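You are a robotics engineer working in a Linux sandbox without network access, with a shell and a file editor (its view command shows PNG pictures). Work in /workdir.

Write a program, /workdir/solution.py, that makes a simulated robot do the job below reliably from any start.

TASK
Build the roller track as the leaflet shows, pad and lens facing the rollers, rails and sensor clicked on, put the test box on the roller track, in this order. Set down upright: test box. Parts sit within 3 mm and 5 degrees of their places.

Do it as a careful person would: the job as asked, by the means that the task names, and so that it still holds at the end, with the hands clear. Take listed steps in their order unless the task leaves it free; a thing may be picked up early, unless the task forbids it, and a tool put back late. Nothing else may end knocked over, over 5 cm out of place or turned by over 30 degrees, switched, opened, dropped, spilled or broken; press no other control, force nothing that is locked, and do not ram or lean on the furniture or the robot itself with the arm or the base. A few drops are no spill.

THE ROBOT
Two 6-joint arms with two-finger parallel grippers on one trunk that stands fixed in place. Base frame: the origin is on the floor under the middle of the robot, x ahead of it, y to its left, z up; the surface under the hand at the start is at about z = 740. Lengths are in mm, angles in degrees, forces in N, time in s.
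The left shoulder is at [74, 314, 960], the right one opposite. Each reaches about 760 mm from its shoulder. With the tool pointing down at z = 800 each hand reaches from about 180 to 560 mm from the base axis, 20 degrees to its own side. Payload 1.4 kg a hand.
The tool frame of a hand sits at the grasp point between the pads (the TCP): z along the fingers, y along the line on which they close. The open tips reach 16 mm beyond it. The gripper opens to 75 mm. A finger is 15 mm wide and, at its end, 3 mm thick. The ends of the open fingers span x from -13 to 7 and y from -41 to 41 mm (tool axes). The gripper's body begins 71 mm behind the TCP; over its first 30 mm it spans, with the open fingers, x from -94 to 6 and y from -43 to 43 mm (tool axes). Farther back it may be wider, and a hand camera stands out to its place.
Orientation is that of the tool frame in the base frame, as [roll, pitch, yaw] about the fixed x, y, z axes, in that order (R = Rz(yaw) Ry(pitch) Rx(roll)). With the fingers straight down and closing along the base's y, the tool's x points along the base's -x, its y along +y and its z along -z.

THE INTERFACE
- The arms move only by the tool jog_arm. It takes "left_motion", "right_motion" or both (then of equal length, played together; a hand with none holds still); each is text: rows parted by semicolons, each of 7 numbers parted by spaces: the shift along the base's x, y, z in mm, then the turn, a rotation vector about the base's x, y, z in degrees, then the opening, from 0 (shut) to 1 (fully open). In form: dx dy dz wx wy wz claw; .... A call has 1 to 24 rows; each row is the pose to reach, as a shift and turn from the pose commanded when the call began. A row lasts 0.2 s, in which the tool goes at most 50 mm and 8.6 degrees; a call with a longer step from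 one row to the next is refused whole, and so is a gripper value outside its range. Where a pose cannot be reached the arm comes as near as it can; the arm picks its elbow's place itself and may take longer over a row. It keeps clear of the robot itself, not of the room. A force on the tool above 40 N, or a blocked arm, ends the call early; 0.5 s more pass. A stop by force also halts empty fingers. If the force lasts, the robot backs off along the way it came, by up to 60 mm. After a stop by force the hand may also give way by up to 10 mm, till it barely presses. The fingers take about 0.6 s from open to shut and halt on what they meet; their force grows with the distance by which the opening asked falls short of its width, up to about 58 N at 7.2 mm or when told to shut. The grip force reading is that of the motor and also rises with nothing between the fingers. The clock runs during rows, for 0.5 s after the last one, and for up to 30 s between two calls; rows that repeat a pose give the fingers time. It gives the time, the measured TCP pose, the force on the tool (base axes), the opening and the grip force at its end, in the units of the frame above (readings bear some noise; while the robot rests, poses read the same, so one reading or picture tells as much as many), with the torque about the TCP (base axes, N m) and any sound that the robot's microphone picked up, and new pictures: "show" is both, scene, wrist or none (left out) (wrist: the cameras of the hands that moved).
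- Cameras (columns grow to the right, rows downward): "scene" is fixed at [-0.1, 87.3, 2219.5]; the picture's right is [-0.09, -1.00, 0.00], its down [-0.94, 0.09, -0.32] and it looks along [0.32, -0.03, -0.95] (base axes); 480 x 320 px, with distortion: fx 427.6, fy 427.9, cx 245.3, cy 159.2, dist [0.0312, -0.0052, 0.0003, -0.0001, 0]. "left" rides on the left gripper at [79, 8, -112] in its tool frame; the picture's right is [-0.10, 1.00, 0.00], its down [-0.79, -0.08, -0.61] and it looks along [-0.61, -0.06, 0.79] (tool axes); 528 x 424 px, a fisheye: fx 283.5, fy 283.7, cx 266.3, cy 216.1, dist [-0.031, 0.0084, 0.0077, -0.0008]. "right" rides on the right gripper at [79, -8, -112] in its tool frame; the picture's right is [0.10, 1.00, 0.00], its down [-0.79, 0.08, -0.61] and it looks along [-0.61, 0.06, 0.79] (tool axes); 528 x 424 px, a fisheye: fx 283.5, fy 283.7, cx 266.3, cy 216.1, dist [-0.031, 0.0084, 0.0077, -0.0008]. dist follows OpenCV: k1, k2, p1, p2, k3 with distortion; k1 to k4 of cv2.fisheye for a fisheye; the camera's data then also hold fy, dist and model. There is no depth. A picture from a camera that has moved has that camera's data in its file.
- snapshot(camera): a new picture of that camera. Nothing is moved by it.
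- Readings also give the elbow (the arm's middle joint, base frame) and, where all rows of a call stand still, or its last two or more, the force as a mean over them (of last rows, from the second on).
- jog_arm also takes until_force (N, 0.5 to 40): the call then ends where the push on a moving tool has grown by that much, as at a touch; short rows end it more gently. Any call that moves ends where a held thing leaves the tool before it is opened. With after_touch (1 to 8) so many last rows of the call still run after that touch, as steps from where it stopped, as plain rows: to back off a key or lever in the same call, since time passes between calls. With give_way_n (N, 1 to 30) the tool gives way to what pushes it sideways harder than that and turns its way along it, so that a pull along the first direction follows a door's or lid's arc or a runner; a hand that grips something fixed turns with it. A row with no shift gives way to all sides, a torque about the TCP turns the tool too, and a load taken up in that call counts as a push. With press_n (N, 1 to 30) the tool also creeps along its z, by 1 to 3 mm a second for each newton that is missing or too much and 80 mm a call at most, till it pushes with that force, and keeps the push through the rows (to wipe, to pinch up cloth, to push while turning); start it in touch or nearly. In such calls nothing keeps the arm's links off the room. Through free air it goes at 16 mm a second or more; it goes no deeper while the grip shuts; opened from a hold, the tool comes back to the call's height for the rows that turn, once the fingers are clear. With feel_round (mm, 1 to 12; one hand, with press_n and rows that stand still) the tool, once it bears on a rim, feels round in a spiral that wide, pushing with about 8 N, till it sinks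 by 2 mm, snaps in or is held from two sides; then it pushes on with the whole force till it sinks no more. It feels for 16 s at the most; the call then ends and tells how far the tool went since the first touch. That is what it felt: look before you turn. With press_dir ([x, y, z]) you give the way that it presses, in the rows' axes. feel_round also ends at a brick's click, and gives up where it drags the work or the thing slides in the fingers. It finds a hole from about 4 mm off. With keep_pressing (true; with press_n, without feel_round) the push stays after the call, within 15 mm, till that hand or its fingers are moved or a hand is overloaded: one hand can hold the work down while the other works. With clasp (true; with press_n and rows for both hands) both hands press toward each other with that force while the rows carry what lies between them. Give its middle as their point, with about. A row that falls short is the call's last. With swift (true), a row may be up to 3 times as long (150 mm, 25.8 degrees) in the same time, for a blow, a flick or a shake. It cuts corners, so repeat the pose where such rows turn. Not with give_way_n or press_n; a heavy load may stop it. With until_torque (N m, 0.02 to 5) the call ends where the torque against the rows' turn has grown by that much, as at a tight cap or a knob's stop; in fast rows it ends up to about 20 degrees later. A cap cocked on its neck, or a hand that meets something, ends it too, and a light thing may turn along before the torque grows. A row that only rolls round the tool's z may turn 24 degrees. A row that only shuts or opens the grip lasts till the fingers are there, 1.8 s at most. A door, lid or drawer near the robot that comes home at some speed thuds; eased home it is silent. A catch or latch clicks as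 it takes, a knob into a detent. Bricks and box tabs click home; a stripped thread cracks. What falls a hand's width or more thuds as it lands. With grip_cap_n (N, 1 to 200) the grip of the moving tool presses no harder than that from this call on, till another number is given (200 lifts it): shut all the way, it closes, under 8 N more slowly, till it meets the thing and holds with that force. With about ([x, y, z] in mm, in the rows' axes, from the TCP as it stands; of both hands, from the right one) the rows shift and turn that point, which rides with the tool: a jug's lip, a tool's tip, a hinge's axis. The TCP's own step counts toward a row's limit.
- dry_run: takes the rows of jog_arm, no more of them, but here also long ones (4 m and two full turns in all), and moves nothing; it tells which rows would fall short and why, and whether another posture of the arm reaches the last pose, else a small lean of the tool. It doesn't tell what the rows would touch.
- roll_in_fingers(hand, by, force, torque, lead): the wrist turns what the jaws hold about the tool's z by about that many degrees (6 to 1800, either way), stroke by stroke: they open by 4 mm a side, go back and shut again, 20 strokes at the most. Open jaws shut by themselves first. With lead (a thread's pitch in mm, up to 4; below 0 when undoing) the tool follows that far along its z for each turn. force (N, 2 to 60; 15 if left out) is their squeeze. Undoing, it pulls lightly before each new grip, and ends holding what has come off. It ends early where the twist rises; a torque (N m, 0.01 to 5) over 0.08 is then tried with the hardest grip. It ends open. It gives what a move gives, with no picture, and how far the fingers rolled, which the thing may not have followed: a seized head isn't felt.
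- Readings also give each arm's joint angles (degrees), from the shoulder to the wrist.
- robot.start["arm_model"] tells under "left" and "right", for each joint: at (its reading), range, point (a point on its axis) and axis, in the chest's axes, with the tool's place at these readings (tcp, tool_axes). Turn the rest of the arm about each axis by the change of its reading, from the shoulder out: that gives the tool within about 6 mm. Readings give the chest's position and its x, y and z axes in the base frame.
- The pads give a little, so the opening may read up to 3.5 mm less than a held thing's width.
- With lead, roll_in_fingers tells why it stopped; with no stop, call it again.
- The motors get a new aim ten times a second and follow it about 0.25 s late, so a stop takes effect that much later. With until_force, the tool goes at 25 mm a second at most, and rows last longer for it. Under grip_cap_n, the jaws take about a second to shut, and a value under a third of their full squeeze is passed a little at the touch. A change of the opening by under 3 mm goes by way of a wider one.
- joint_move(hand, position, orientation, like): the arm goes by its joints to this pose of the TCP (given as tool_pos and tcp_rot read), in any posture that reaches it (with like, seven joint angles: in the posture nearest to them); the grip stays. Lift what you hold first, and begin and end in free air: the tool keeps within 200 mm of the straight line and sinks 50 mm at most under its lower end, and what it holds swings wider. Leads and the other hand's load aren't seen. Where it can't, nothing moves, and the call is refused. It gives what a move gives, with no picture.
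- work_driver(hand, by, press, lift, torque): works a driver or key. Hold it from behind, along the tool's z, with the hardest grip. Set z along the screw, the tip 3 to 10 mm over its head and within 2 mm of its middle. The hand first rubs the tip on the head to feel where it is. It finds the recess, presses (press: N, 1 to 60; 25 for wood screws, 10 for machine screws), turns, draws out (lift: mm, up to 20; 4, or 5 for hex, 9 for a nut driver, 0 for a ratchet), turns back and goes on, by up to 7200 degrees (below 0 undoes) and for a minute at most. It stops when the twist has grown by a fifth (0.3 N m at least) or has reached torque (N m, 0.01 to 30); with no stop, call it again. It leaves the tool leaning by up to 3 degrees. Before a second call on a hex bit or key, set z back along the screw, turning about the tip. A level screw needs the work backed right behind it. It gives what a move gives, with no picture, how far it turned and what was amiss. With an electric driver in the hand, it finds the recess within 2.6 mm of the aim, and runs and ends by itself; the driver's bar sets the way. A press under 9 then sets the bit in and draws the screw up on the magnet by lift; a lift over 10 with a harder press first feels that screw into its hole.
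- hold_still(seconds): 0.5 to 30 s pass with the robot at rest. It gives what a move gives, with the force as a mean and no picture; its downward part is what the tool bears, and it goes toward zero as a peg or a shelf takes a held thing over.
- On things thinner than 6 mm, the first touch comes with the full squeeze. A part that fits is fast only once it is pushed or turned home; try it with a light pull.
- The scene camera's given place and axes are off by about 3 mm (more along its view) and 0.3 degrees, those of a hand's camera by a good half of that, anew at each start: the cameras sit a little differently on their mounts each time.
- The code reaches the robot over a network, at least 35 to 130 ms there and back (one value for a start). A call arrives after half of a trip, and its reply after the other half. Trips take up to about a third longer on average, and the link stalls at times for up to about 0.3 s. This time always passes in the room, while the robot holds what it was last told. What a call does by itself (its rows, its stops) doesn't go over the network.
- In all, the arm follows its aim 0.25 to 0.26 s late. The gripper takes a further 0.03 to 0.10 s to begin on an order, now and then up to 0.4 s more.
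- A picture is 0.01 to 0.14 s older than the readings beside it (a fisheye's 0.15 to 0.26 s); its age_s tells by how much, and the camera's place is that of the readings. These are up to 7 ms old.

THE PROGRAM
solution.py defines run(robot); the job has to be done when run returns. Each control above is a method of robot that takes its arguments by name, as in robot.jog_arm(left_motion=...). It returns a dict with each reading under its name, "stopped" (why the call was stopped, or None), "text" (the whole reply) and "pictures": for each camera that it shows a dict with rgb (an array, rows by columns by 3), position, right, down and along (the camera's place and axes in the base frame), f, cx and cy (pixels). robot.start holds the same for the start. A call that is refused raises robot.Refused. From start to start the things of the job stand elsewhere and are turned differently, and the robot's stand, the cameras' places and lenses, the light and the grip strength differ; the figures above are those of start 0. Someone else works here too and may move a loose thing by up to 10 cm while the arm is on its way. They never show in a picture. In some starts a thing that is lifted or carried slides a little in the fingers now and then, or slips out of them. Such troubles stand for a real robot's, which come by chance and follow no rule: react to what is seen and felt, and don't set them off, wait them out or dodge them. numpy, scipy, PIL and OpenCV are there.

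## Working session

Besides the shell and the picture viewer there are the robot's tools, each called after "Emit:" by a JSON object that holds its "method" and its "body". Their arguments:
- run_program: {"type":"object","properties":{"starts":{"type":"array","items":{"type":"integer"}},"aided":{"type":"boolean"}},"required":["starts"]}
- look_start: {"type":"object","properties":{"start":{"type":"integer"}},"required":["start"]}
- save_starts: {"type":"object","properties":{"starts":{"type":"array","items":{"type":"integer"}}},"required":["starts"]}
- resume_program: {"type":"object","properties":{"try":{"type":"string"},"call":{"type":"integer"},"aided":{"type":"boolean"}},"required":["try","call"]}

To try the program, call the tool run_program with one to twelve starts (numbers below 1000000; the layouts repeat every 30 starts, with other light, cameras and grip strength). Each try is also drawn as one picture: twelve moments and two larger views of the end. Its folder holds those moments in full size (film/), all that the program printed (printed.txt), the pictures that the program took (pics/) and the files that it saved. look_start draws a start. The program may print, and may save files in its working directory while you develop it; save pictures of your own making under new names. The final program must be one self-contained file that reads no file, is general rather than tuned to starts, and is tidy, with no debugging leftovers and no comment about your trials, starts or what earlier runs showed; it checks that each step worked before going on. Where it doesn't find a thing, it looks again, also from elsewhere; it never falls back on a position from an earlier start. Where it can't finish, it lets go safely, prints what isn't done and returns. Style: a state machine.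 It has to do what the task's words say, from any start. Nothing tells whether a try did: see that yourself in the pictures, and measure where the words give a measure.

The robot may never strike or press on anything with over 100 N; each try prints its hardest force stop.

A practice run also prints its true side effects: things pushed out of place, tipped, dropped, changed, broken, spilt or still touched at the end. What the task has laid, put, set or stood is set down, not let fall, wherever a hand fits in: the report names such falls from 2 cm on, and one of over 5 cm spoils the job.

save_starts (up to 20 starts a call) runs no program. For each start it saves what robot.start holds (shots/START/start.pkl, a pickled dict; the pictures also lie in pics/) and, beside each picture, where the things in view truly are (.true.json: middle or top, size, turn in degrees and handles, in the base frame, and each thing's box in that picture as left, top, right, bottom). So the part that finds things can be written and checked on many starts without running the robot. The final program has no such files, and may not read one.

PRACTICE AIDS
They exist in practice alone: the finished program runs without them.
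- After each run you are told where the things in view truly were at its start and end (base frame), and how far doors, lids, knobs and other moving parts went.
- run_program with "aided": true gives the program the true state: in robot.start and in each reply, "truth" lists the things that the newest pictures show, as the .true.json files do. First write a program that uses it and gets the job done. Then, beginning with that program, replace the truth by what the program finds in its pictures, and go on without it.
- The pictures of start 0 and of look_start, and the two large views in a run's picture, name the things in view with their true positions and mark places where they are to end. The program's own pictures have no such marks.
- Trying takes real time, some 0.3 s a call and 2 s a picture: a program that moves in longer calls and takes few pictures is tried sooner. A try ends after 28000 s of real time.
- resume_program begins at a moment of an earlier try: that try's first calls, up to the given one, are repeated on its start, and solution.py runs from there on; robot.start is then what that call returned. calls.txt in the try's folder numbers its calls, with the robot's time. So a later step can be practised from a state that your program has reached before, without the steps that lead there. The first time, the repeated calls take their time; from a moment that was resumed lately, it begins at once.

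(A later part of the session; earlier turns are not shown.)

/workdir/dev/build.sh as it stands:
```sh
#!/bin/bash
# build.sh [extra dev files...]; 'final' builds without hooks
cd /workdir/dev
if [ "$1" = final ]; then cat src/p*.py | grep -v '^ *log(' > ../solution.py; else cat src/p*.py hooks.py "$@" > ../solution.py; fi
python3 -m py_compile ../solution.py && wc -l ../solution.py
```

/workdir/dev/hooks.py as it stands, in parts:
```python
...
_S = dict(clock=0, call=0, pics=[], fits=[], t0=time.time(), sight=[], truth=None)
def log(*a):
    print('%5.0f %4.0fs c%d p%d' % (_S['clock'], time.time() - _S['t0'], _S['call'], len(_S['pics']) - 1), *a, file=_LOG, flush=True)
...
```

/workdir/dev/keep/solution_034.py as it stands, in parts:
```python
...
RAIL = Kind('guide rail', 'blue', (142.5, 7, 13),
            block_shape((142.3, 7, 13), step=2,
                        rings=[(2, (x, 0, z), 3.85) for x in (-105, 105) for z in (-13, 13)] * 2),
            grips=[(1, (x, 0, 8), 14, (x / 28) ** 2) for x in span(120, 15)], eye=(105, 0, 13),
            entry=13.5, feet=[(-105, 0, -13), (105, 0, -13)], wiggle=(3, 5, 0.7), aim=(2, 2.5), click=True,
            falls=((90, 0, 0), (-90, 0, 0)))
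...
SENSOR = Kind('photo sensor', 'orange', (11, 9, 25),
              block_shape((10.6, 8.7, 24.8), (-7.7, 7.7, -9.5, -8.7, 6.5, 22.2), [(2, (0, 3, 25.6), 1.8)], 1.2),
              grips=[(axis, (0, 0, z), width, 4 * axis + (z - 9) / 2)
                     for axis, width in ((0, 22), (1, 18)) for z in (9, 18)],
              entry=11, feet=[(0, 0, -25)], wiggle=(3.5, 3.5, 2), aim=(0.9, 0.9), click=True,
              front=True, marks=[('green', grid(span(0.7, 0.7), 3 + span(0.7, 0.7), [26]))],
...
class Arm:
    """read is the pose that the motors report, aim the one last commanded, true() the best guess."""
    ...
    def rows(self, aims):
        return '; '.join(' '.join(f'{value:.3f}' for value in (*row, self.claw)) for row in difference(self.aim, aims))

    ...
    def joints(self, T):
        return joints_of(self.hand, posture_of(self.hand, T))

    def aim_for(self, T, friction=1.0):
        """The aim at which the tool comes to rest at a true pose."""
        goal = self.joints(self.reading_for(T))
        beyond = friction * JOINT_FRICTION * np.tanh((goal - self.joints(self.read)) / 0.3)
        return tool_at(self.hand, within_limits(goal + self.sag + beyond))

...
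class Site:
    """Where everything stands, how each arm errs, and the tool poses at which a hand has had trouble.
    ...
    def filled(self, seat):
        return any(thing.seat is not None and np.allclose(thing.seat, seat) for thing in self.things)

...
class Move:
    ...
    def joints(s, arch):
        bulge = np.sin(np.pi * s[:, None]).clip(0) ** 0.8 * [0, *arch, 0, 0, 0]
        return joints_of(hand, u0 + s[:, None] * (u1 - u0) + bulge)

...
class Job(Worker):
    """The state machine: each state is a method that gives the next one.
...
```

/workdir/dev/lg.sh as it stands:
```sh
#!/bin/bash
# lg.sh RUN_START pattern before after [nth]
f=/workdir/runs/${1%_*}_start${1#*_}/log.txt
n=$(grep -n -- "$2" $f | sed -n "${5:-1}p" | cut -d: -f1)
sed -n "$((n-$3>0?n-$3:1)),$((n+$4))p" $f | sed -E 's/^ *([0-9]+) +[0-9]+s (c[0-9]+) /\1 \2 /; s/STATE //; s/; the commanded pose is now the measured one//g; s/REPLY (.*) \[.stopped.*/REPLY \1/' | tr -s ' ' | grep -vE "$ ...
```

```bash
cd /workdir/runs; for r in 034_start216 035_start216 034_start223 034_start218; do echo == $r; awk '{c=$4; if(c=="dry_run") printf "\n%s D",$2; else if(c=="jog_arm") printf "j"; else if(c=="snapshot") printf "S "; else if(c=="joint_move") printf "M"}' $r/calls.txt | tail -7 | cut -c1-260; echo; done; cd ../dev; X='colour|fit n' ./lg.sh 032_31034 'approach photo sensor.*seat' 0 40 | cut -c1-200
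```

```text
== 034_start216
299.9 DjS jjjjS jS jS jjjS jjjS 
345.1 DjS jS jS jS jjjjS jS jS jS jS jjjS jS 
398.1 DjS jjjjS jS jS jjjjS jS 
439.8 DjS jjjjjS jS jS jjjjjS jS 
486.8 DjS jjjjS jS jS jS jS jjS jjjS jS 
533.4 DjS jS jjjjS jS jS jS jjjjS jS 
572.7 DjS jjjjjS jS jS jS jS jjS jjjS jS 

== 035_start216
263.1 DjS jjjjS jS jS jjjS jjjS 
305.9 DjS jS jjjjS jS jS jS jjjS jS 
348.4 DjS jjjjS jS jS jjjjS jS 
389.5 DjS jjjjjS jS jS jjS jjjjS jS 
440.6 DjS jjjjS jS jS jS jjjS jS 
475.8 DjS jjjjS jS jS jS jjjjS jS 
513.6 DjS jjjjjS jS jS jS jS jS jjjS jS 

== 034_start223
282.9 DjS jS jjjjS jS jS jS jS jjjS jjjS 
339.0 DjS jjjjS jS jS jS jS jjjjS jS 
388.6 DjS jjjjS jS jS jjjjS jS 
426.9 DjS jjjjS jS jS jS jS jjjS jS 
471.8 DjS jjjjS jS jS jS jjS jS jS jjS jS jjjjS jS 
532.0 DjS jjjjjjS jS 
577.7 DjS jjjjS jS jS jS jS jS jS jjS jjjS jS 

== 034_start218
268.3 DjS jjjjS jS jS jS jS jS jjjS jjjS 
321.9 DjS jjjjS jS jS jjjjS jS 
361.4 DjS jjjjS jS jS jjS jjS jjS jjS jjjS jS jS jjS jjS jjS jjS jjjS jS jS jjS jjS jjS jjS jjjS jjjjjS jjjS 
544.8 DjS jjjjS jS jS jjS jjjjS jjS 
597.3 DjS jjjjS jS jS jjjS jS 
632.8 DjS jjjjS jS jS jS jS jS jjjjS jS 
677.0 DjS jjjjS jS jS jjjS jjS 

585 c323 p75 approach photo sensor right seat [ 600.6 -200. 765. ] [560.7 -57.6 823. ] tool [ 0.2 -0.4 -0.9] [ 0.4 0. -0.9] grasp [0. 0. 9.] [ 0. 0.4 -0.9]
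592 c326 p76 facing [1.48 0.03 0.27 0.07]
592 c326 p76 grasp
601 c330 p77 hover [ 0.1 0.8 -2.7 -0.1 -0.3 -0.5]
604 c331 p77 down [ 0.2 2.2 -1.2 -0.5 0.1 0.1]
606 c333 p77 bring
611 c336 p78 feet [ 1.2 0. 50.6] turn [-0.1 -0.8 0.1]
611 c336 p78 align
616 c339 p79 feet [ 0.2 -1. 12.7] turn [-0. -0.1 -0. ]
619 c342 p80 feet [-0.3 -0.4 16.3] turn [ 0.1 0. -0. ]
619 c342 p80 find_post
```

```bash
cd /workdir/dev; ./build.sh final; cmp ../solution.py keep/solution_034.py && echo "identical to the file tried"; grep -nE "log\(|traceback|globals\(|open\(|pickle|truth|import os|time\.sleep" ../solution.py; grep -n "print(" ../solution.py; grep -nE "#.*[a-z]" ../solution.py | grep -v "^[0-9]*:# " | sed -E 's/^([0-9]+):.*(# .*)/\1 \2/'
```

```text
2512 ../solution.py
identical to the file tried
1474:    light = np.log((view.smooth + 4) / (view.grey + 4))
2062:                print(f'{state.__name__}: {trouble}')
2066:        print('Not done: ' + ', '.join(undone) if undone else 'The track is built and the test box is on it.')
2087:            print('The frame is not found.')
2108:            print(f'There is no way to place the {kind.name}.')
2431:            print(f'The {kind.name} is not in its place.')
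371 # half its size
373 # (closing axis, grip point, width, cost)
374 # how far it sinks into its seat
375 # where it meets its seat
376 # how far it is rubbed about to find its seat: along x, along y, round z
377 # how near to its seat it has to be steered, along x and y
378 # whether its seat leaves it free along x and y
380 # whether it matters which way it faces
381 # (colour, points) of what tells its front from its back, or its top from its foot
383 # the room on each side between it and the open fingers
385 # a point that the hand camera should see while it is held
386 # the turns by which it can topple
468 # the hand camera's line of sight that is clear of the fingers
706 # N mm per degree, per degree
707 # by so much a joint stops short of its aim
708 # by so much it truly lies beyond its reading
897 # less the map's error
1251 # the cost from which a grip on a toppled part is not tried
1463 # hue, its spread and the least saturation, all against the table's grey
1816 # it stays on the list only if the arm does not get there
2038 # where the hands seek, from the table's middle
2061 # besides Trouble: a refused call, or a sum that fails on an odd picture
2190 # a part gripped askew may come square only as it is lifted
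2314 # a blocked arm only ends the push; the look that follows tells how it went
2435 # upside down, a rail looks the same but does not click
```

Emit:
{"method": "run_program", "body": {"starts": [224,225,226,227,228,229,500017,77734,123456,901238,45675,333329], "aided": false}}

```text
start 224: the program ran to its end; ended at 599 s after 441 calls; force stops 0; side effects: none; picture: runs/036_start224/film.png
truly, at the start (base frame, mm): track roller middle [413.0, 314.0, 766.0], turned -168.0 degrees; track roller middle [455.0, 323.0, 766.0], turned -168.0 degrees; track roller middle [537.0, 340.0, 766.0], turned -168.0 degrees; track roller middle [578.0, 349.0, 766.0], turned -168.0 degrees; track roller middle [619.0, 358.0, 766.0], turned -168.0 degrees; brake roller middle [496.0, 332.0, 766.0], turned -168.0 degrees; track roller middle [660.0, 366.0, 766.0], turned -168.0 degrees; end stop middle [569.0, -292.0, 771.0], turned -92.0 degrees; guide rail middle [248.0, 99.0, 753.0], turned -91.0 degrees; guide rail middle [326.0, 53.0, 753.0], turned -87.0 degrees; photo sensor middle [594.0, -196.0, 765.0], turned -171.0 degrees; test box middle [360.0, -306.0, 775.0], turned 69.0 degrees; roller track top [455.0, 9.0, 796.0], turned -90.0 degrees; roller cradle middle [536.0, 340.0, 754.0], turned -78.0 degrees
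truly, at the end (base frame, mm): track roller middle [453.0, -117.0, 784.0], turned -90.0 degrees; track roller middle [454.0, -33.0, 784.0], turned -90.0 degrees; track roller middle [454.0, 9.0, 784.0], turned -90.0 degrees; track roller middle [454.0, 51.0, 784.0], turned -90.0 degrees; track roller middle [455.0, 93.0, 784.0], turned 90.0 degrees; brake roller middle [453.0, -75.0, 784.0], turned -90.0 degrees; track roller middle [456.0, 135.0, 784.0], turned 90.0 degrees; end stop middle [456.0, -150.0, 799.0], turned -90.0 degrees; guide rail middle [388.0, 9.0, 811.0], turned -90.0 degrees; guide rail middle [522.0, 9.0, 811.0], turned -90.0 degrees; photo sensor middle [555.0, -54.0, 823.0], turned -90.0 degrees; test box middle [456.0, 10.0, 831.0], turned 90.0 degrees
The test box is not in its place.
The track is built and the test box is on it.

start 225: the program ran to its end; ended at 607 s after 464 calls; force stops 0; side effects: none; picture: runs/036_start225/film.png
truly, at the start (base frame, mm): track roller middle [378.0, 331.0, 766.0], turned -171.0 degrees; track roller middle [420.0, 338.0, 766.0], turned -171.0 degrees; track roller middle [503.0, 351.0, 766.0], turned -171.0 degrees; track roller middle [544.0, 357.0, 766.0], turned -171.0 degrees; track roller middle [586.0, 363.0, 766.0], turned -171.0 degrees; brake roller middle [461.0, 344.0, 766.0], turned -171.0 degrees; track roller middle [627.0, 370.0, 766.0], turned -171.0 degrees; end stop middle [493.0, 45.0, 771.0], turned -14.0 degrees; guide rail middle [282.0, -2.0, 753.0], turned 82.0 degrees; guide rail middle [352.0, 77.0, 753.0], turned -92.0 degrees; photo sensor middle [297.0, -330.0, 765.0], turned 104.0 degrees; test box middle [395.0, -338.0, 775.0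], turned -39.0 degrees; roller track top [505.0, 9.0, 796.0], turned -90.0 degrees; roller cradle middle [502.0, 351.0, 754.0], turned -81.0 degrees
truly, at the end (base frame, mm): track roller middle [504.0, -117.0, 784.0], turned -90.0 degrees; track roller middle [504.0, -33.0, 784.0], turned -90.0 degrees; track roller middle [504.0, 9.0, 784.0], turned -90.0 degrees; track roller middle [504.0, 51.0, 784.0], turned -90.0 degrees; track roller middle [504.0, 93.0, 784.0], turned -90.0 degrees; brake roller middle [503.0, -75.0, 784.0], turned -90.0 degrees; track roller middle [504.0, 135.0, 784.0], turned -90.0 degrees; end stop middle [505.0, -150.0, 799.0], turned -90.0 degrees; guide rail middle [438.0, 9.0, 811.0], turned 90.0 degrees; guide rail middle [572.0, 9.0, 811.0], turned -90.0 degrees; photo sensor middle [605.0, -54.0, 823.0], turned -90.0 degrees; test box middle [506.0, 7.0, 831.0], turned 90.0 degrees
The track is built and the test box is on it.

start 226: the program ran to its end; ended at 684 s after 513 calls; force stops 0; side effects: none; picture: runs/036_start226/film.png
truly, at the start (base frame, mm): track roller middle [373.0, 321.0, 766.0], turned -166.0 degrees; track roller middle [414.0, 331.0, 766.0], turned -166.0 degrees; track roller middle [495.0, 351.0, 766.0], turned -166.0 degrees; track roller middle [536.0, 361.0, 766.0], turned -166.0 degrees; track roller middle [577.0, 371.0, 766.0], turned -166.0 degrees; brake roller middle [455.0, 341.0, 766.0], turned -166.0 degrees; track roller middle [618.0, 382.0, 766.0], turned -166.0 degrees; end stop middle [415.0, -355.0, 771.0], turned 61.0 degrees; guide rail middle [282.0, -75.0, 753.0], turned -91.0 degrees; guide rail middle [353.0, 1.0, 753.0], turned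 -79.0 degrees; photo sensor middle [645.0, -38.0, 765.0], turned 148.0 degrees; test box middle [484.0, -220.0, 775.0], turned 16.0 degrees; roller track top [505.0, 9.0, 796.0], turned -90.0 degrees; roller cradle middle [495.0, 351.0, 754.0], turned -76.0 degrees
truly, at the end (base frame, mm): track roller middle [505.0, -117.0, 784.0], turned -90.0 degrees; track roller middle [505.0, -33.0, 784.0], turned -90.0 degrees; track roller middle [504.0, 8.0, 784.0], turned -90.0 degrees; track roller middle [505.0, 51.0, 784.0], turned -90.0 degrees; track roller middle [504.0, 93.0, 784.0], turned -90.0 degrees; brake roller middle [503.0, -75.0, 784.0], turned -90.0 degrees; track roller middle [505.0, 135.0, 784.0], turned -90.0 degrees; end stop middle [506.0, -150.0, 799.0], turned -90.0 degrees; guide rail middle [572.0, 9.0, 811.0], turned -90.0 degrees; guide rail middle [438.0, 9.0, 811.0], turned -90.0 degrees; photo sensor middle [605.0, -54.0, 823.0], turned -90.0 degrees; test box middle [507.0, 9.0, 831.0], turned 90.0 degrees
The test box is not in its place.
The track is built and the test box is on it.

start 227: the program ran to its end; ended at 545 s after 403 calls; force stops 0; side effects: none; picture: runs/036_start227/film.png
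truly, at the start (base frame, mm): track roller middle [400.0, 230.0, 766.0], turned -163.0 degrees; track roller middle [441.0, 242.0, 766.0], turned -163.0 degrees; track roller middle [521.0, 267.0, 766.0], turned -163.0 degrees; track roller middle [561.0, 280.0, 766.0], turned -163.0 degrees; track roller middle [601.0, 292.0, 766.0], turned -163.0 degrees; brake roller middle [481.0, 255.0, 766.0], turned -163.0 degrees; track roller middle [641.0, 305.0, 766.0], turned -163.0 degrees; end stop middle [403.0, -470.0, 771.0], turned -150.0 degrees; guide rail middle [302.0, 94.0, 753.0], turned -82.0 degrees; guide rail middle [368.0, -55.0, 753.0], turned -91.0 degrees; photo sensor middle [478.0, -73.0, 765.0], turned -7.0 degrees; test box middle [386.0, -343.0, 775.0], turned 171.0 degrees; roller track top [505.0, -41.0, 796.0], turned -90.0 degrees; roller cradle middle [520.0, 267.0, 754.0], turned -73.0 degrees
truly, at the end (base frame, mm): track roller middle [504.0, -167.0, 784.0], turned -90.0 degrees; track roller middle [505.0, -83.0, 784.0], turned -90.0 degrees; track roller middle [504.0, -41.0, 784.0], turned -90.0 degrees; track roller middle [505.0, 1.0, 784.0], turned -90.0 degrees; track roller middle [504.0, 43.0, 784.0], turned -90.0 degrees; brake roller middle [503.0, -125.0, 784.0], turned -90.0 degrees; track roller middle [505.0, 85.0, 784.0], turned -90.0 degrees; end stop middle [507.0, -200.0, 799.0], turned -90.0 degrees; guide rail middle [438.0, -41.0, 811.0], turned -90.0 degrees; guide rail middle [572.0, -41.0, 811.0], turned -90.0 degrees; photo sensor middle [605.0, -104.0, 823.0], turned -89.0 degrees; test box middle [506.0, -43.0, 831.0], turned -90.0 degrees; roller track top [505.0, -41.0, 796.0], turned -90.0 degrees
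The track is built and the test box is on it.

start 228: the program ran to its end; ended at 522 s after 383 calls; force stops 0; side effects: none; picture: runs/036_start228/film.png
truly, at the start (base frame, mm): track roller middle [338.0, 302.0, 766.0], turned 172.0 degrees; track roller middle [380.0, 297.0, 766.0], turned 172.0 degrees; track roller middle [463.0, 285.0, 766.0], turned 172.0 degrees; track roller middle [505.0, 280.0, 766.0], turned 172.0 degrees; track roller middle [546.0, 274.0, 766.0], turned 172.0 degrees; brake roller middle [422.0, 291.0, 766.0], turned 172.0 degrees; track roller middle [588.0, 268.0, 766.0], turned 172.0 degrees; end stop middle [387.0, -415.0, 771.0], turned -77.0 degrees; guide rail middle [240.0, 8.0, 753.0], turned -96.0 degrees; guide rail middle [310.0, -49.0, 753.0], turned -79.0 degrees; photo sensor middle [418.0, -83.0, 765.0], turned 121.0 degrees; test box middle [441.0, -272.0, 775.0], turned -148.0 degrees; roller track top [455.0, -41.0, 796.0], turned -90.0 degrees; roller cradle middle [462.0, 285.0, 754.0], turned -98.0 degrees
truly, at the end (base frame, mm): track roller middle [453.0, -167.0, 784.0], turned -90.0 degrees; track roller middle [454.0, -83.0, 784.0], turned -90.0 degrees; track roller middle [454.0, -41.0, 784.0], turned -90.0 degrees; track roller middle [454.0, 1.0, 784.0], turned 90.0 degrees; track roller middle [454.0, 43.0, 784.0], turned 90.0 degrees; brake roller middle [453.0, -125.0, 784.0], turned 90.0 degrees; track roller middle [455.0, 85.0, 784.0], turned -90.0 degrees; end stop middle [456.0, -201.0, 799.0], turned -90.0 degrees; guide rail middle [388.0, -41.0, 811.0], turned -90.0 degrees; guide rail middle [522.0, -41.0, 811.0], turned -90.0 degrees; photo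 sensor middle [555.0, -104.0, 823.0], turned -90.0 degrees; test box middle [454.0, -42.0, 831.0], turned -90.0 degrees; roller track top [455.0, -41.0, 796.0], turned -90.0 degrees
The track is built and the test box is on it.

start 229: the program ran to its end; ended at 612 s after 455 calls; force stops 0; side effects: none; picture: runs/036_start229/film.png
truly, at the start (base frame, mm): track roller middle [406.0, 358.0, 766.0], turned 162.0 degrees; track roller middle [446.0, 345.0, 766.0], turned 162.0 degrees; track roller middle [525.0, 319.0, 766.0], turned 162.0 degrees; track roller middle [565.0, 306.0, 766.0], turned 162.0 degrees; track roller middle [605.0, 293.0, 766.0], turned 162.0 degrees; brake roller middle [486.0, 332.0, 766.0], turned 162.0 degrees; track roller middle [645.0, 280.0, 766.0], turned 162.0 degrees; end stop middle [481.0, -248.0, 771.0], turned -23.0 degrees; guide rail middle [301.0, -45.0, 753.0], turned 79.0 degrees; guide rail middle [378.0, -16.0, 753.0], turned -89.0 degrees; photo sensor middle [354.0, -370.0, 765.0], turned -18.0 degrees; test box middle [354.0, -282.0, 775.0], turned 20.0 degrees; roller track top [505.0, 9.0, 796.0], turned -90.0 degrees; roller cradle middle [525.0, 319.0, 754.0], turned -108.0 degrees
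truly, at the end (base frame, mm): track roller middle [504.0, -117.0, 784.0], turned -90.0 degrees; track roller middle [504.0, -33.0, 784.0], turned -90.0 degrees; track roller middle [504.0, 9.0, 784.0], turned 90.0 degrees; track roller middle [505.0, 51.0, 784.0], turned 90.0 degrees; track roller middle [504.0, 93.0, 784.0], turned 90.0 degrees; brake roller middle [503.0, -75.0, 784.0], turned 90.0 degrees; track roller middle [505.0, 135.0, 784.0], turned 90.0 degrees; end stop middle [504.0, -150.0, 799.0], turned -90.0 degrees; guide rail middle [438.0, 9.0, 811.0], turned 90.0 degrees; guide rail middle [572.0, 9.0, 811.0], turned -90.0 degrees; photo sensor middle [605.0, -54.0, 823.0], turned -90.0 degrees; test box middle [505.0, 7.0, 831.0], turned 90.0 degrees; roller track top [505.0, 9.0, 796.0], turned -90.0 degrees
find_pins: the rail does not find its pins
The track is built and the test box is on it.

start 500017: the program ran to its end; ended at 640 s after 485 calls; force stops 0; side effects: none; picture: runs/036_start500017/film.png
truly, at the start (base frame, mm): track roller middle [418.0, 478.0, 766.0], turned 172.0 degrees; track roller middle [460.0, 472.0, 766.0], turned 172.0 degrees; track roller middle [543.0, 460.0, 766.0], turned 172.0 degrees; track roller middle [584.0, 454.0, 766.0], turned 172.0 degrees; track roller middle [626.0, 448.0, 766.0], turned 172.0 degrees; brake roller middle [501.0, 466.0, 766.0], turned 172.0 degrees; track roller middle [667.0, 442.0, 766.0], turned 172.0 degrees; end stop middle [545.0, -183.0, 771.0], turned 44.0 degrees; guide rail middle [323.0, 106.0, 753.0], turned 87.0 degrees; guide rail middle [377.0, 58.0, 753.0], turned -90.0 degrees; photo sensor middle [510.0, 96.0, 765.0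], turned -138.0 degrees; test box middle [408.0, -222.0, 775.0], turned 51.0 degrees; roller track top [505.0, 109.0, 796.0], turned -90.0 degrees; roller cradle middle [542.0, 460.0, 754.0], turned -98.0 degrees
truly, at the end (base frame, mm): track roller middle [504.0, -17.0, 784.0], turned -90.0 degrees; track roller middle [504.0, 67.0, 784.0], turned -90.0 degrees; track roller middle [506.0, 109.0, 784.0], turned 90.0 degrees; track roller middle [504.0, 151.0, 784.0], turned 90.0 degrees; track roller middle [504.0, 193.0, 784.0], turned 90.0 degrees; brake roller middle [503.0, 25.0, 784.0], turned 90.0 degrees; track roller middle [504.0, 234.0, 784.0], turned -90.0 degrees; end stop middle [507.0, -50.0, 799.0], turned -90.0 degrees; guide rail middle [572.0, 109.0, 811.0], turned 90.0 degrees; guide rail middle [438.0, 109.0, 811.0], turned -90.0 degrees; photo sensor middle [605.0, 46.0, 823.0], turned -90.0 degrees; test box middle [505.0, 111.0, 831.0], turned 90.0 degrees
The track is built and the test box is on it.

start 77734: the program ran to its end; ended at 882 s after 553 calls; force stops 0; side effects: none; picture: runs/036_start77734/film.png
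truly, at the start (base frame, mm): track roller middle [246.0, 192.0, 766.0], turned -174.0 degrees; track roller middle [288.0, 197.0, 766.0], turned -174.0 degrees; track roller middle [372.0, 206.0, 766.0], turned -174.0 degrees; track roller middle [413.0, 211.0, 766.0], turned -174.0 degrees; track roller middle [455.0, 215.0, 766.0], turned -174.0 degrees; brake roller middle [330.0, 201.0, 766.0], turned -174.0 degrees; track roller middle [497.0, 220.0, 766.0], turned -174.0 degrees; end stop middle [531.0, -401.0, 771.0], turned 28.0 degrees; guide rail middle [210.0, -167.0, 753.0], turned -92.0 degrees; guide rail middle [255.0, -74.0, 753.0], turned 92.0 degrees; photo sensor middle [401.0, -129.0, 765.0], turned 174.0 degrees; test box middle [382.0, -446.0, 775.0], turned 14.0 degrees; roller track top [405.0, -91.0, 796.0], turned -90.0 degrees; roller cradle middle [371.0, 206.0, 754.0], turned -84.0 degrees; leaflet middle [727.0, -184.0, 873.0], turned -94.0 degrees
truly, at the end (base frame, mm): track roller middle [405.0, 35.0, 784.0], turned -90.0 degrees; track roller middle [404.0, -7.0, 784.0], turned -90.0 degrees; track roller middle [403.0, -217.0, 784.0], turned -90.0 degrees; track roller middle [405.0, -49.0, 784.0], turned -90.0 degrees; track roller middle [404.0, -133.0, 784.0], turned -90.0 degrees; brake roller middle [404.0, -175.0, 784.0], turned 90.0 degrees; track roller middle [404.0, -91.0, 784.0], turned -90.0 degrees; end stop middle [405.0, -250.0, 799.0], turned -90.0 degrees; guide rail middle [338.0, -91.0, 811.0], turned -90.0 degrees; guide rail middle [472.0, -91.0, 811.0], turned 90.0 degrees; photo sensor middle [505.0, -154.0, 823.0], turned -90.0 degrees; test box middle [404.0, -93.0, 831.0], turned 90.0 degrees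; roller track top [405.0, -91.0, 796.0], turned -90.0 degrees
grasp: the grip is 0.0 mm wide, not 18
grasp: the right arm stopped: stopped in row 5 (right hand): the held thing left the tool; the commanded pose is now the measured one
The track is built and the test box is on it.

start 123456: the program ran to its end; ended at 566 s after 404 calls; force stops 0; side effects: none; picture: runs/036_start123456/film.png
truly, at the start (base frame, mm): track roller middle [335.0, 168.0, 766.0], turned -162.0 degrees; track roller middle [375.0, 181.0, 766.0], turned -162.0 degrees; track roller middle [455.0, 206.0, 766.0], turned -162.0 degrees; track roller middle [495.0, 219.0, 766.0], turned -162.0 degrees; track roller middle [535.0, 232.0, 766.0], turned -162.0 degrees; brake roller middle [415.0, 193.0, 766.0], turned -162.0 degrees; track roller middle [575.0, 245.0, 766.0], turned -162.0 degrees; end stop middle [467.0, -105.0, 771.0], turned 3.0 degrees; guide rail middle [265.0, -432.0, 753.0], turned 88.0 degrees; guide rail middle [293.0, -97.0, 753.0], turned -98.0 degrees; photo sensor middle [594.0, -494.0, 765.0], turned -120.0 degrees; test box middle [493.0, -343.0, 775.0], turned 100.0 degrees; roller track top [455.0, -91.0, 796.0], turned -90.0 degrees; roller cradle middle [455.0, 206.0, 754.0], turned -72.0 degrees; leaflet middle [703.0, -196.0, 873.0], turned -85.0 degrees
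truly, at the end (base frame, mm): track roller middle [454.0, -217.0, 784.0], turned 90.0 degrees; track roller middle [454.0, -133.0, 784.0], turned -90.0 degrees; track roller middle [455.0, -91.0, 784.0], turned -90.0 degrees; track roller middle [454.0, -49.0, 784.0], turned -90.0 degrees; track roller middle [454.0, -7.0, 784.0], turned -90.0 degrees; brake roller middle [453.0, -175.0, 784.0], turned 90.0 degrees; track roller middle [454.0, 35.0, 784.0], turned -90.0 degrees; end stop middle [454.0, -250.0, 799.0], turned -90.0 degrees; guide rail middle [388.0, -91.0, 811.0], turned -90.0 degrees; guide rail middle [522.0, -91.0, 811.0], turned -90.0 degrees; photo sensor middle [555.0, -154.0, 823.0], turned -86.0 degrees; test box middle [455.0, -93.0, 831.0], turned -90.0 degrees; roller track top [455.0, -91.0, 796.0], turned -90.0 degrees
The track is built and the test box is on it.

start 901238: the program ran to its end; ended at 504 s after 379 calls; force stops 0; side effects: none; picture: runs/036_start901238/film.png
truly, at the start (base frame, mm): track roller middle [293.0, 257.0, 766.0], turned 172.0 degrees; track roller middle [334.0, 251.0, 766.0], turned 172.0 degrees; track roller middle [418.0, 240.0, 766.0], turned 172.0 degrees; track roller middle [459.0, 235.0, 766.0], turned 172.0 degrees; track roller middle [501.0, 229.0, 766.0], turned 172.0 degrees; brake roller middle [376.0, 246.0, 766.0], turned 172.0 degrees; track roller middle [543.0, 224.0, 766.0], turned 172.0 degrees; end stop middle [301.0, -364.0, 771.0], turned -12.0 degrees; guide rail middle [242.0, -46.0, 753.0], turned 87.0 degrees; guide rail middle [293.0, -18.0, 753.0], turned -87.0 degrees; photo sensor middle [565.0, -260.0, 765.0], turned -38.0 degrees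; test box middle [413.0, -504.0, 775.0], turned -46.0 degrees; roller track top [455.0, -41.0, 796.0], turned -90.0 degrees; roller cradle middle [417.0, 241.0, 754.0], turned -98.0 degrees
truly, at the end (base frame, mm): track roller middle [455.0, 85.0, 784.0], turned -90.0 degrees; track roller middle [453.0, -167.0, 784.0], turned -90.0 degrees; track roller middle [454.0, -83.0, 784.0], turned -90.0 degrees; track roller middle [454.0, -41.0, 784.0], turned -90.0 degrees; track roller middle [454.0, 1.0, 784.0], turned -90.0 degrees; brake roller middle [453.0, -125.0, 784.0], turned -90.0 degrees; track roller middle [454.0, 43.0, 784.0], turned 90.0 degrees; end stop middle [456.0, -200.0, 799.0], turned -90.0 degrees; guide rail middle [388.0, -41.0, 811.0], turned 90.0 degrees; guide rail middle [522.0, -41.0, 811.0], turned -90.0 degrees; photo sensor middle [555.0, -104.0, 823.0], turned -90.0 degrees; test box middle [455.0, -43.0, 831.0], turned 90.0 degrees; roller track top [455.0, -41.0, 796.0], turned -90.0 degrees
The track is built and the test box is on it.

start 45675: the program ran to its end; ended at 582 s after 444 calls; force stops 0; side effects: none; picture: runs/036_start45675/film.png
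truly, at the start (base frame, mm): track roller middle [378.0, 331.0, 766.0], turned -171.0 degrees; track roller middle [420.0, 338.0, 766.0], turned -171.0 degrees; track roller middle [503.0, 351.0, 766.0], turned -171.0 degrees; track roller middle [544.0, 357.0, 766.0], turned -171.0 degrees; track roller middle [586.0, 363.0, 766.0], turned -171.0 degrees; brake roller middle [461.0, 344.0, 766.0], turned -171.0 degrees; track roller middle [627.0, 370.0, 766.0], turned -171.0 degrees; end stop middle [493.0, 45.0, 771.0], turned -14.0 degrees; guide rail middle [282.0, -2.0, 753.0], turned 82.0 degrees; guide rail middle [352.0, 77.0, 753.0], turned -92.0 degrees; photo sensor middle [297.0, -330.0, 765.0], turned 104.0 degrees; test box middle [395.0, -338.0, 775.0], turned -39.0 degrees; roller track top [505.0, 9.0, 796.0], turned -90.0 degrees; roller cradle middle [502.0, 351.0, 754.0], turned -81.0 degrees
truly, at the end (base frame, mm): track roller middle [504.0, -117.0, 784.0], turned -90.0 degrees; track roller middle [504.0, -33.0, 784.0], turned -90.0 degrees; track roller middle [505.0, 8.0, 784.0], turned -90.0 degrees; track roller middle [505.0, 51.0, 784.0], turned -90.0 degrees; track roller middle [505.0, 93.0, 784.0], turned -90.0 degrees; brake roller middle [503.0, -75.0, 784.0], turned -90.0 degrees; track roller middle [504.0, 135.0, 784.0], turned 90.0 degrees; end stop middle [506.0, -150.0, 799.0], turned -90.0 degrees; guide rail middle [438.0, 9.0, 811.0], turned 90.0 degrees; guide rail middle [572.0, 9.0, 811.0], turned -90.0 degrees; photo sensor middle [605.0, -54.0, 823.0], turned -90.0 degrees; test box middle [506.0, 8.0, 831.0], turned 90.0 degrees
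The track is built and the test box is on it.

start 333329: the program ran to its end; ended at 1315 s after 691 calls; force stops 0; side effects: none; picture: runs/036_start333329/film.png
truly, at the start (base frame, mm): track roller middle [289.0, 465.0, 766.0], turned 167.0 degrees; track roller middle [330.0, 456.0, 766.0], turned 167.0 degrees; track roller middle [412.0, 438.0, 766.0], turned 167.0 degrees; track roller middle [453.0, 429.0, 766.0], turned 167.0 degrees; track roller middle [494.0, 419.0, 766.0], turned 167.0 degrees; brake roller middle [371.0, 447.0, 766.0], turned 167.0 degrees; track roller middle [535.0, 410.0, 766.0], turned 167.0 degrees; end stop middle [452.0, -152.0, 771.0], turned -4.0 degrees; guide rail middle [179.0, 125.0, 753.0], turned -91.0 degrees; guide rail middle [248.0, 113.0, 753.0], turned -75.0 degrees; photo sensor middle [209.0, -151.0, 765.0], turned 66.0 degrees; test box middle [314.0, -155.0, 775.0], turned 23.0 degrees; roller track top [405.0, 109.0, 796.0], turned -90.0 degrees; roller cradle middle [411.0, 438.0, 754.0], turned -103.0 degrees
truly, at the end (base frame, mm): track roller middle [404.0, -17.0, 784.0], turned 90.0 degrees; track roller middle [404.0, 67.0, 784.0], turned 90.0 degrees; track roller middle [404.0, 109.0, 784.0], turned 90.0 degrees; track roller middle [407.0, 151.0, 784.0], turned 90.0 degrees; track roller middle [404.0, 193.0, 784.0], turned 90.0 degrees; brake roller middle [405.0, 25.0, 784.0], turned 90.0 degrees; track roller middle [404.0, 235.0, 784.0], turned 90.0 degrees; end stop middle [405.0, -50.0, 799.0], turned -90.0 degrees; guide rail middle [338.0, 109.0, 811.0], turned -90.0 degrees; guide rail middle [472.0, 109.0, 811.0], turned -90.0 degrees; photo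 sensor middle [505.0, 46.0, 823.0], turned -90.0 degrees; test box middle [406.0, 109.0, 831.0], turned -90.0 degrees; roller cradle middle [411.0, 438.0, 754.0], turned -103.0 degrees
The test box is not in its place.
The track is built and the test box is on it.
```

```bash
cd /workdir/dev; grep "STATE approach photo" ../runs/035_start216/log.txt | cut -c1-220; X='colour' ./lg.sh 035_216 'approach photo sensor.*seat' 0 32 | cut -c1-150; cd ../runs; awk '{c=$4; if(c=="dry_run") printf "\n%s D",$2; else if(c=="jog_arm") printf "j"; else if(c=="snapshot") printf "S "; else if(c=="joint_move") printf "M"}' 036_start333329/calls.txt | cut -c1-300
```

```text
  469  669s c326 p76 STATE approach photo sensor right seat [ 605.  -495.8  765. ] [ 556.4 -157.7  823. ] tool [ 0.5 -0.1 -0.9] [ 0.5 -0.  -0.9] grasp [0. 0. 9.] [ 0.   0.5 -0.9]
469 c326 p76 approach photo sensor right seat [ 605. -495.8 765. ] [ 556.4 -157.7 823. ] tool [ 0.5 -0.1 -0.9] [ 0.5 -0. -0.9] grasp [0. 0. 9.] [ 0. 0
474 c329 p77 fit n412 0.82 of 313 [-2.4 0.8 -0.3 -0.2 0.2 1.4]
474 c329 p77 fit n412 0.57 of 264 [-13.1 2.9 11.1 0.1 0.7 -0.1]
474 c329 p77 fit n412 0.63 of 340 [-13.1 4.8 2.8 0.4 -0.3 -12. ]
474 c329 p77 fit n412 0.82 of 313 [-0.4 -1.2 -0.3 -0.1 0.2 32.7]
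474 c329 p77 fit n412 0.82 of 313 [-0.4 -1.2 -0.3 -0.1 0.2 10.5]
474 c329 p77 fit n412 0.82 of 313 [-0. 0. -0.3 -0.2 0.2 0.1]
474 c329 p77 fit n412 0.53 of 301 [-2.7 -0.9 0.1 -0.4 0.5 2.5]
474 c329 p77 fit n412 0.78 of 231 [ 0.1 -0. -0.3 -0.1 0.4 0.5]
474 c329 p77 fit n412 0.57 of 264 [-12.6 4. 11. 0.2 0.6 11.7]
474 c329 p77 facing [1.42 0.03 0.28 0.07]
474 c329 p77 grasp
479 c334 p78 fit n412 0.80 of 313 [ 0.1 0.7 -0. 0.1 0.1 0.4]
479 c334 p78 hover [-1.4 -0.1 -0.8 0.1 -0.3 0.1]
481 c335 p78 down [-2.1 -1.4 -1.3 0.1 -0.5 0.1]
484 c337 p78 bring
488 c340 p79 fit n412 0.77 of 165 [ 1.1 -0.4 -1.7 -0.3 -0.2 0.1]
488 c340 p79 fit n412 0.78 of 165 [ 1.6 -0.4 -2.6 -0.3 -0.8 0.1]
488 c340 p79 fit n6084 0.69 of 1065 [ 0.1 4. -0.9 -0.5 -0.1 0.2]
488 c340 p79 feet [ 3.7 2.3 46.2] turn [ 0.5 -0.2 0.2]
488 c340 p79 align
492 c343 p80 fit n412 0.73 of 165 [ 1. -0.4 -1.5 -0.2 -0.1 0. ]
492 c343 p80 fit n412 0.75 of 165 [ 1.5 -0.4 -2.3 -0.1 -0.6 0. ]
492 c343 p80 fit n6084 0.69 of 966 [-0.2 0.8 -0.1 -0.1 0.2 -0. ]
492 c343 p80 feet [ 2.5 -0.1 16.3] turn [ 0.1 -0.3 0.1]
495 c347 p81 fit n412 0.76 of 165 [ 0.9 -0.3 -1.4 -0.2 -0.2 0. ]
495 c347 p81 fit n412 0.75 of 165 [ 1.3 -0.4 -2.1 -0.2 -0.6 0. ]
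jjS jjS jjS jS jS jjS 
49.0 DjS jjjjS jS jS jS jjjS jS 
84.2 DjS jjjjS jS jS jS jjjS jS 
119.2 DjS jS jjjjS jS jS jjjS jS 
152.1 DjS jjjjS jS jS jS jjjS jS 
184.7 DjS jjjjS jS jS jjjS jS 
214.6 DjS jjjjS jS jS jjjS jS 
245.1 DjS jjjjS jS jS jjjS jS 
279.7 DjS jjjjS jS jS jjjjS jS 
318.1 DjS 
324.9 DjS 
332.4 DjS 
343.1 DjjS 
358.9 DjjS 
375.8 DjS 
384.1 DjS 
392.8 DjjS 
410.4 DjjS 
426.8 DjS 
438.6 DjS 
452.6 DjS 
460.7 DjS 
469.3 DjS 
478.1 DjS 
487.4 DjS 
496.8 DjS 
511.2 DjjS 
524.6 DjjjS 
543.1 DjjjS 
561.3 DjS 
570.7 DjjS 
584.7 DjjS 
600.7 DjjS 
618.1 DjS 
631.4 DjS 
638.3 DjjS 
654.8 DjjS 
671.8 DjjS 
689.1 DjjS 
706.6 DjS 
719.1 DjjS jjS 
751.2 DjjS 
767.4 DjS 
777.3 DjjjS 
796.2 DjS 
806.3 DjS 
820.5 DjS 
830.3 DjS 
841.1 DjS 
854.0 DjjS 
872.9 DjjS 
891.4 DjS 
905.4 DjS 
919.7 DjS 
929.2 DjS 
939.3 DjS 
948.3 DjjS 
967.2 DjjS 
986.6 DjjS 
1004.4 DjjS 
1022.5 DjjS 
1038.7 DjS jjjjS jS jS jS jS jjS jjS jjjjS jjS jS 
1105.4 DjS jjjjS jS jS jjS jjjS jS 
1148.8 DjS jjjjjS jS jS jS jS jjS jS jS jS jS jjS jS jS jS jS jjjjS jjjjS 
1233.2 DjS jjjjS jS jS jjS jjjS jS 
1270.2 DjS jjjjS jS jS jS jS jjS jjS jjjS jS 
```

View /workdir/runs/036_start333329/film.png

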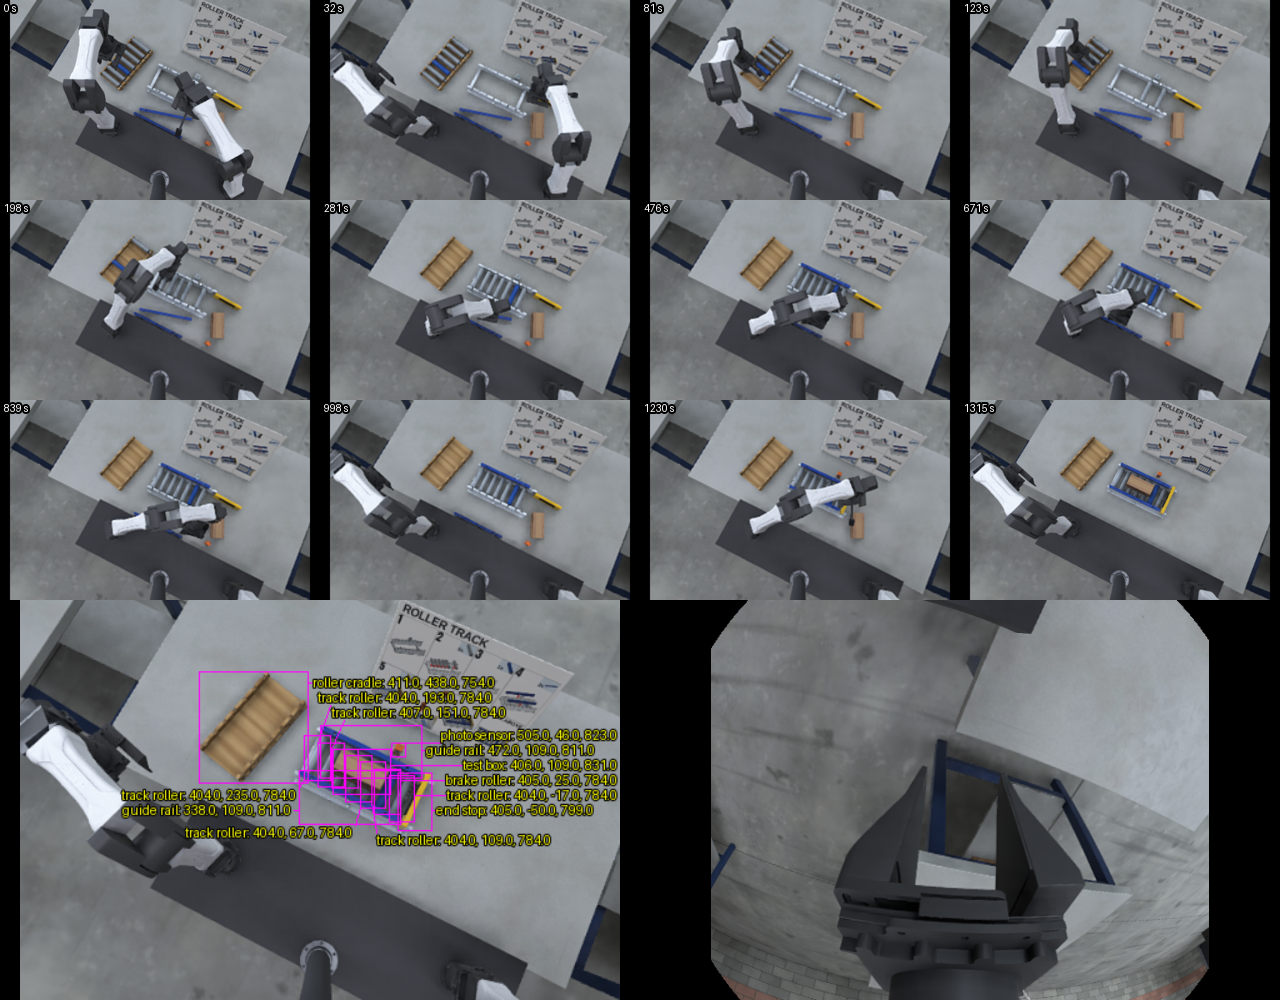

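```bash
cd /workdir/dev
cat part.sh; sed -n 1,30p drop.py; cat > only.py <<'E'

# scenario: only some steps, by layout
_steps = leaflet_steps
def _open_step(self):
    kinds = {29: [RAIL], 6: [SENSOR]}.get(_S['start'] % 30, [SENSOR])
    for kind, seats in _steps():
        empty = [seat for seat in seats if not self.filled(seat)]
        if empty and kind in kinds: return kind, empty
    return None, []
Site.open_step = _open_step
Site.in_the_way = lambda self, thing: False
gets_hemmed_in = lambda site, thing: False
Job.review = lambda self: None
def _reaches(self, T):
    aim = self.aim_for(T)
    text = self.robot.dry_run(**{f'{self.hand}_motion': self.rows(aim[None])})['text']
    log('DRY', self.hand, aim[:3, 3], 'z', aim[:3, 2] * 10, 'x', aim[:3, 0] * 10, 'q', self.joints(aim), text.replace('\n', ' ')[:400])
    _S['pics'][-1].setdefault('dry', []).append((self.hand, T, aim, self.aim, self.opening, text))
    return 'short' not in text
Arm.reaches = _reaches
E
./build.sh only.py
```

```text
#!/bin/bash
# part.sh RUN_START name : the moves of one part
awk -v n="$2" '/STATE approach/{on=($0~n)} on' /workdir/runs/${1%_*}_start${1#*_}/log.txt | grep -E "${G:-approach|feet|PRINT|snap|STATE (find_seat|push_home|press)|seated|press }" | sed -E 's/^ *([0-9]+) +[0-9]+s c[0-9]+ //; s/STATE //; s/; the commanded pose is now the measured one//g; s/REPLY None//; s/turn//; s/feet//' | tr -s ' ' | cut -c1-${W:-170}


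# practice scenario: let each part go once near its seat
_align = Job.align
def _align2(self):
    m = self.move; t = m.thing
    if _S['start'] < 30000 or t.kind.round or m.seat is None or getattr(t, 'let', False): return _align(self)
    t.let = True; rnd = np.random.default_rng(_S['start'] * 7 + len([x for x in self.site.things if x.seat is not None]))
    T = self.tool_for(t.kind.entry + 25); off = rnd.normal(size=2) * 22
    A = displaced(T, (*off, 0, 0, 0, rnd.normal() * 6)); log('DROP', t.kind.name, off)
    self.arm.move(A, 20); self.arm.claw = (m.width + 7) / 75
    self.arm.aim_at(pose((*(-off * 0.7), 0)) @ self.arm.aim, 8); self.arm.set_opening(m.width + 14); self.arm.move(raised(self.arm.true(), 20))
    self.arm.opening = 0 if t.kind is BOX else self.arm.opening
    raise Trouble('dropped ' + t.kind.name)
_align2.__name__ = 'align'
Job.align = _align2
2615 ../solution.py
```

Emit:
{"method": "run_program", "body": {"starts": [333329,123456,216], "aided": true}}

```text
start 333329: the program ran to its end; ended at 163 s after 98 calls; force stops 0; side effects: none; picture: runs/037_start333329/film.png
truly, at the start (base frame, mm): track roller middle [289.0, 465.0, 766.0], turned 167.0 degrees; track roller middle [330.0, 456.0, 766.0], turned 167.0 degrees; track roller middle [412.0, 438.0, 766.0], turned 167.0 degrees; track roller middle [453.0, 429.0, 766.0], turned 167.0 degrees; track roller middle [494.0, 419.0, 766.0], turned 167.0 degrees; brake roller middle [371.0, 447.0, 766.0], turned 167.0 degrees; track roller middle [535.0, 410.0, 766.0], turned 167.0 degrees; end stop middle [452.0, -152.0, 771.0], turned -4.0 degrees; guide rail middle [179.0, 125.0, 753.0], turned -91.0 degrees; guide rail middle [248.0, 113.0, 753.0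], turned -75.0 degrees; photo sensor middle [209.0, -151.0, 765.0], turned 66.0 degrees; test box middle [314.0, -155.0, 775.0], turned 23.0 degrees; roller track top [405.0, 109.0, 796.0], turned -90.0 degrees; roller cradle middle [411.0, 438.0, 754.0], turned -103.0 degrees
truly, at the end (base frame, mm): track roller middle [289.0, 465.0, 766.0], turned 167.0 degrees; track roller middle [330.0, 456.0, 766.0], turned 167.0 degrees; track roller middle [412.0, 438.0, 766.0], turned 167.0 degrees; track roller middle [453.0, 429.0, 766.0], turned 167.0 degrees; track roller middle [494.0, 419.0, 766.0], turned 167.0 degrees; brake roller middle [371.0, 447.0, 766.0], turned 167.0 degrees; track roller middle [535.0, 410.0, 766.0], turned 167.0 degrees; end stop middle [452.0, -152.0, 771.0], turned -4.0 degrees; guide rail middle [338.0, 109.0, 811.0], turned 90.0 degrees; guide rail middle [472.0, 109.0, 811.0], turned -90.0 degrees; photo sensor middle [209.0, -151.0, 765.0], turned 66.0 degrees; test box middle [314.0, -155.0, 775.0], turned 23.0 degrees; roller track top [405.0, 109.0, 796.0], turned -90.0 degrees; roller cradle middle [411.0, 438.0, 754.0], turned -103.0 degrees; leaflet middle [717.0, -14.0, 873.0], turned -90.0 degrees
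Not done: track roller, track roller, track roller, track roller, track roller, track roller, brake roller, en

start 123456: the program ran to its end; ended at 95 s after 63 calls; force stops 0; side effects: none; picture: runs/037_start123456/film.png
truly, at the start (base frame, mm): track roller middle [335.0, 168.0, 766.0], turned -162.0 degrees; track roller middle [375.0, 181.0, 766.0], turned -162.0 degrees; track roller middle [455.0, 206.0, 766.0], turned -162.0 degrees; track roller middle [495.0, 219.0, 766.0], turned -162.0 degrees; track roller middle [535.0, 232.0, 766.0], turned -162.0 degrees; brake roller middle [415.0, 193.0, 766.0], turned -162.0 degrees; track roller middle [575.0, 245.0, 766.0], turned -162.0 degrees; end stop middle [467.0, -105.0, 771.0], turned 3.0 degrees; guide rail middle [265.0, -432.0, 753.0], turned 88.0 degrees; guide rail middle [293.0, -97.0, 753.0], turned -98.0 degrees; photo sensor middle [594.0, -494.0, 765.0], turned -120.0 degrees; test box middle [493.0, -343.0, 775.0], turned 100.0 degrees; roller track top [455.0, -91.0, 796.0], turned -90.0 degrees; roller cradle middle [455.0, 206.0, 754.0], turned -72.0 degrees; leaflet middle [703.0, -196.0, 873.0], turned -85.0 degrees
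truly, at the end (base frame, mm): track roller middle [335.0, 168.0, 766.0], turned -162.0 degrees; track roller middle [375.0, 181.0, 766.0], turned -162.0 degrees; track roller middle [455.0, 206.0, 766.0], turned -162.0 degrees; track roller middle [495.0, 219.0, 766.0], turned -162.0 degrees; track roller middle [535.0, 232.0, 766.0], turned -162.0 degrees; brake roller middle [415.0, 193.0, 766.0], turned -162.0 degrees; track roller middle [575.0, 245.0, 766.0], turned -162.0 degrees; end stop middle [467.0, -105.0, 771.0], turned 3.0 degrees; guide rail middle [265.0, -432.0, 753.0], turned 88.0 degrees; guide rail middle [293.0, -97.0, 753.0], turned -98.0 degrees; photo sensor middle [555.0, -154.0, 823.0], turned -90.0 degrees; test box middle [493.0, -343.0, 775.0], turned 100.0 degrees; roller track top [455.0, -91.0, 796.0], turned -90.0 degrees; leaflet middle [703.0, -196.0, 873.0], turned -85.0 degrees; roller cradle middle [455.0, 206.0, 754.0], turned -72.0 degrees
Not done: track roller, track roller, track roller, track roller, track roller, track roller, brake roller, gu

start 216: the program ran to its end; ended at 89 s after 56 calls; force stops 0; side effects: none; picture: runs/037_start216/film.png
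truly, at the start (base frame, mm): track roller middle [335.0, 168.0, 766.0], turned -162.0 degrees; track roller middle [375.0, 181.0, 766.0], turned -162.0 degrees; track roller middle [455.0, 206.0, 766.0], turned -162.0 degrees; track roller middle [495.0, 219.0, 766.0], turned -162.0 degrees; track roller middle [535.0, 232.0, 766.0], turned -162.0 degrees; brake roller middle [415.0, 193.0, 766.0], turned -162.0 degrees; track roller middle [575.0, 245.0, 766.0], turned -162.0 degrees; end stop middle [467.0, -105.0, 771.0], turned 3.0 degrees; guide rail middle [265.0, -432.0, 753.0], turned 88.0 degrees; guide rail middle [293.0, -97.0, 753.0], turned -98.0 degrees; photo sensor middle [594.0, -494.0, 765.0], turned -120.0 degrees; test box middle [493.0, -343.0, 775.0], turned 100.0 degrees; roller track top [455.0, -91.0, 796.0], turned -90.0 degrees; leaflet middle [703.0, -196.0, 873.0], turned -85.0 degrees; roller cradle middle [455.0, 206.0, 754.0], turned -72.0 degrees
truly, at the end (base frame, mm): track roller middle [335.0, 168.0, 766.0], turned -162.0 degrees; track roller middle [375.0, 181.0, 766.0], turned -162.0 degrees; track roller middle [455.0, 206.0, 766.0], turned -162.0 degrees; track roller middle [495.0, 219.0, 766.0], turned -162.0 degrees; track roller middle [535.0, 232.0, 766.0], turned -162.0 degrees; brake roller middle [415.0, 193.0, 766.0], turned -162.0 degrees; track roller middle [575.0, 245.0, 766.0], turned -162.0 degrees; end stop middle [467.0, -105.0, 771.0], turned 3.0 degrees; guide rail middle [265.0, -432.0, 753.0], turned 88.0 degrees; guide rail middle [293.0, -97.0, 753.0], turned -98.0 degrees; photo sensor middle [555.0, -154.0, 823.0], turned -90.0 degrees; test box middle [493.0, -343.0, 775.0], turned 100.0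 degrees; roller track top [455.0, -91.0, 796.0], turned -90.0 degrees; leaflet middle [703.0, -196.0, 873.0], turned -85.0 degrees; roller cradle middle [455.0, 206.0, 754.0], turned -72.0 degrees
Not done: track roller, track roller, track roller, track roller, track roller, track roller, brake roller, gu
```

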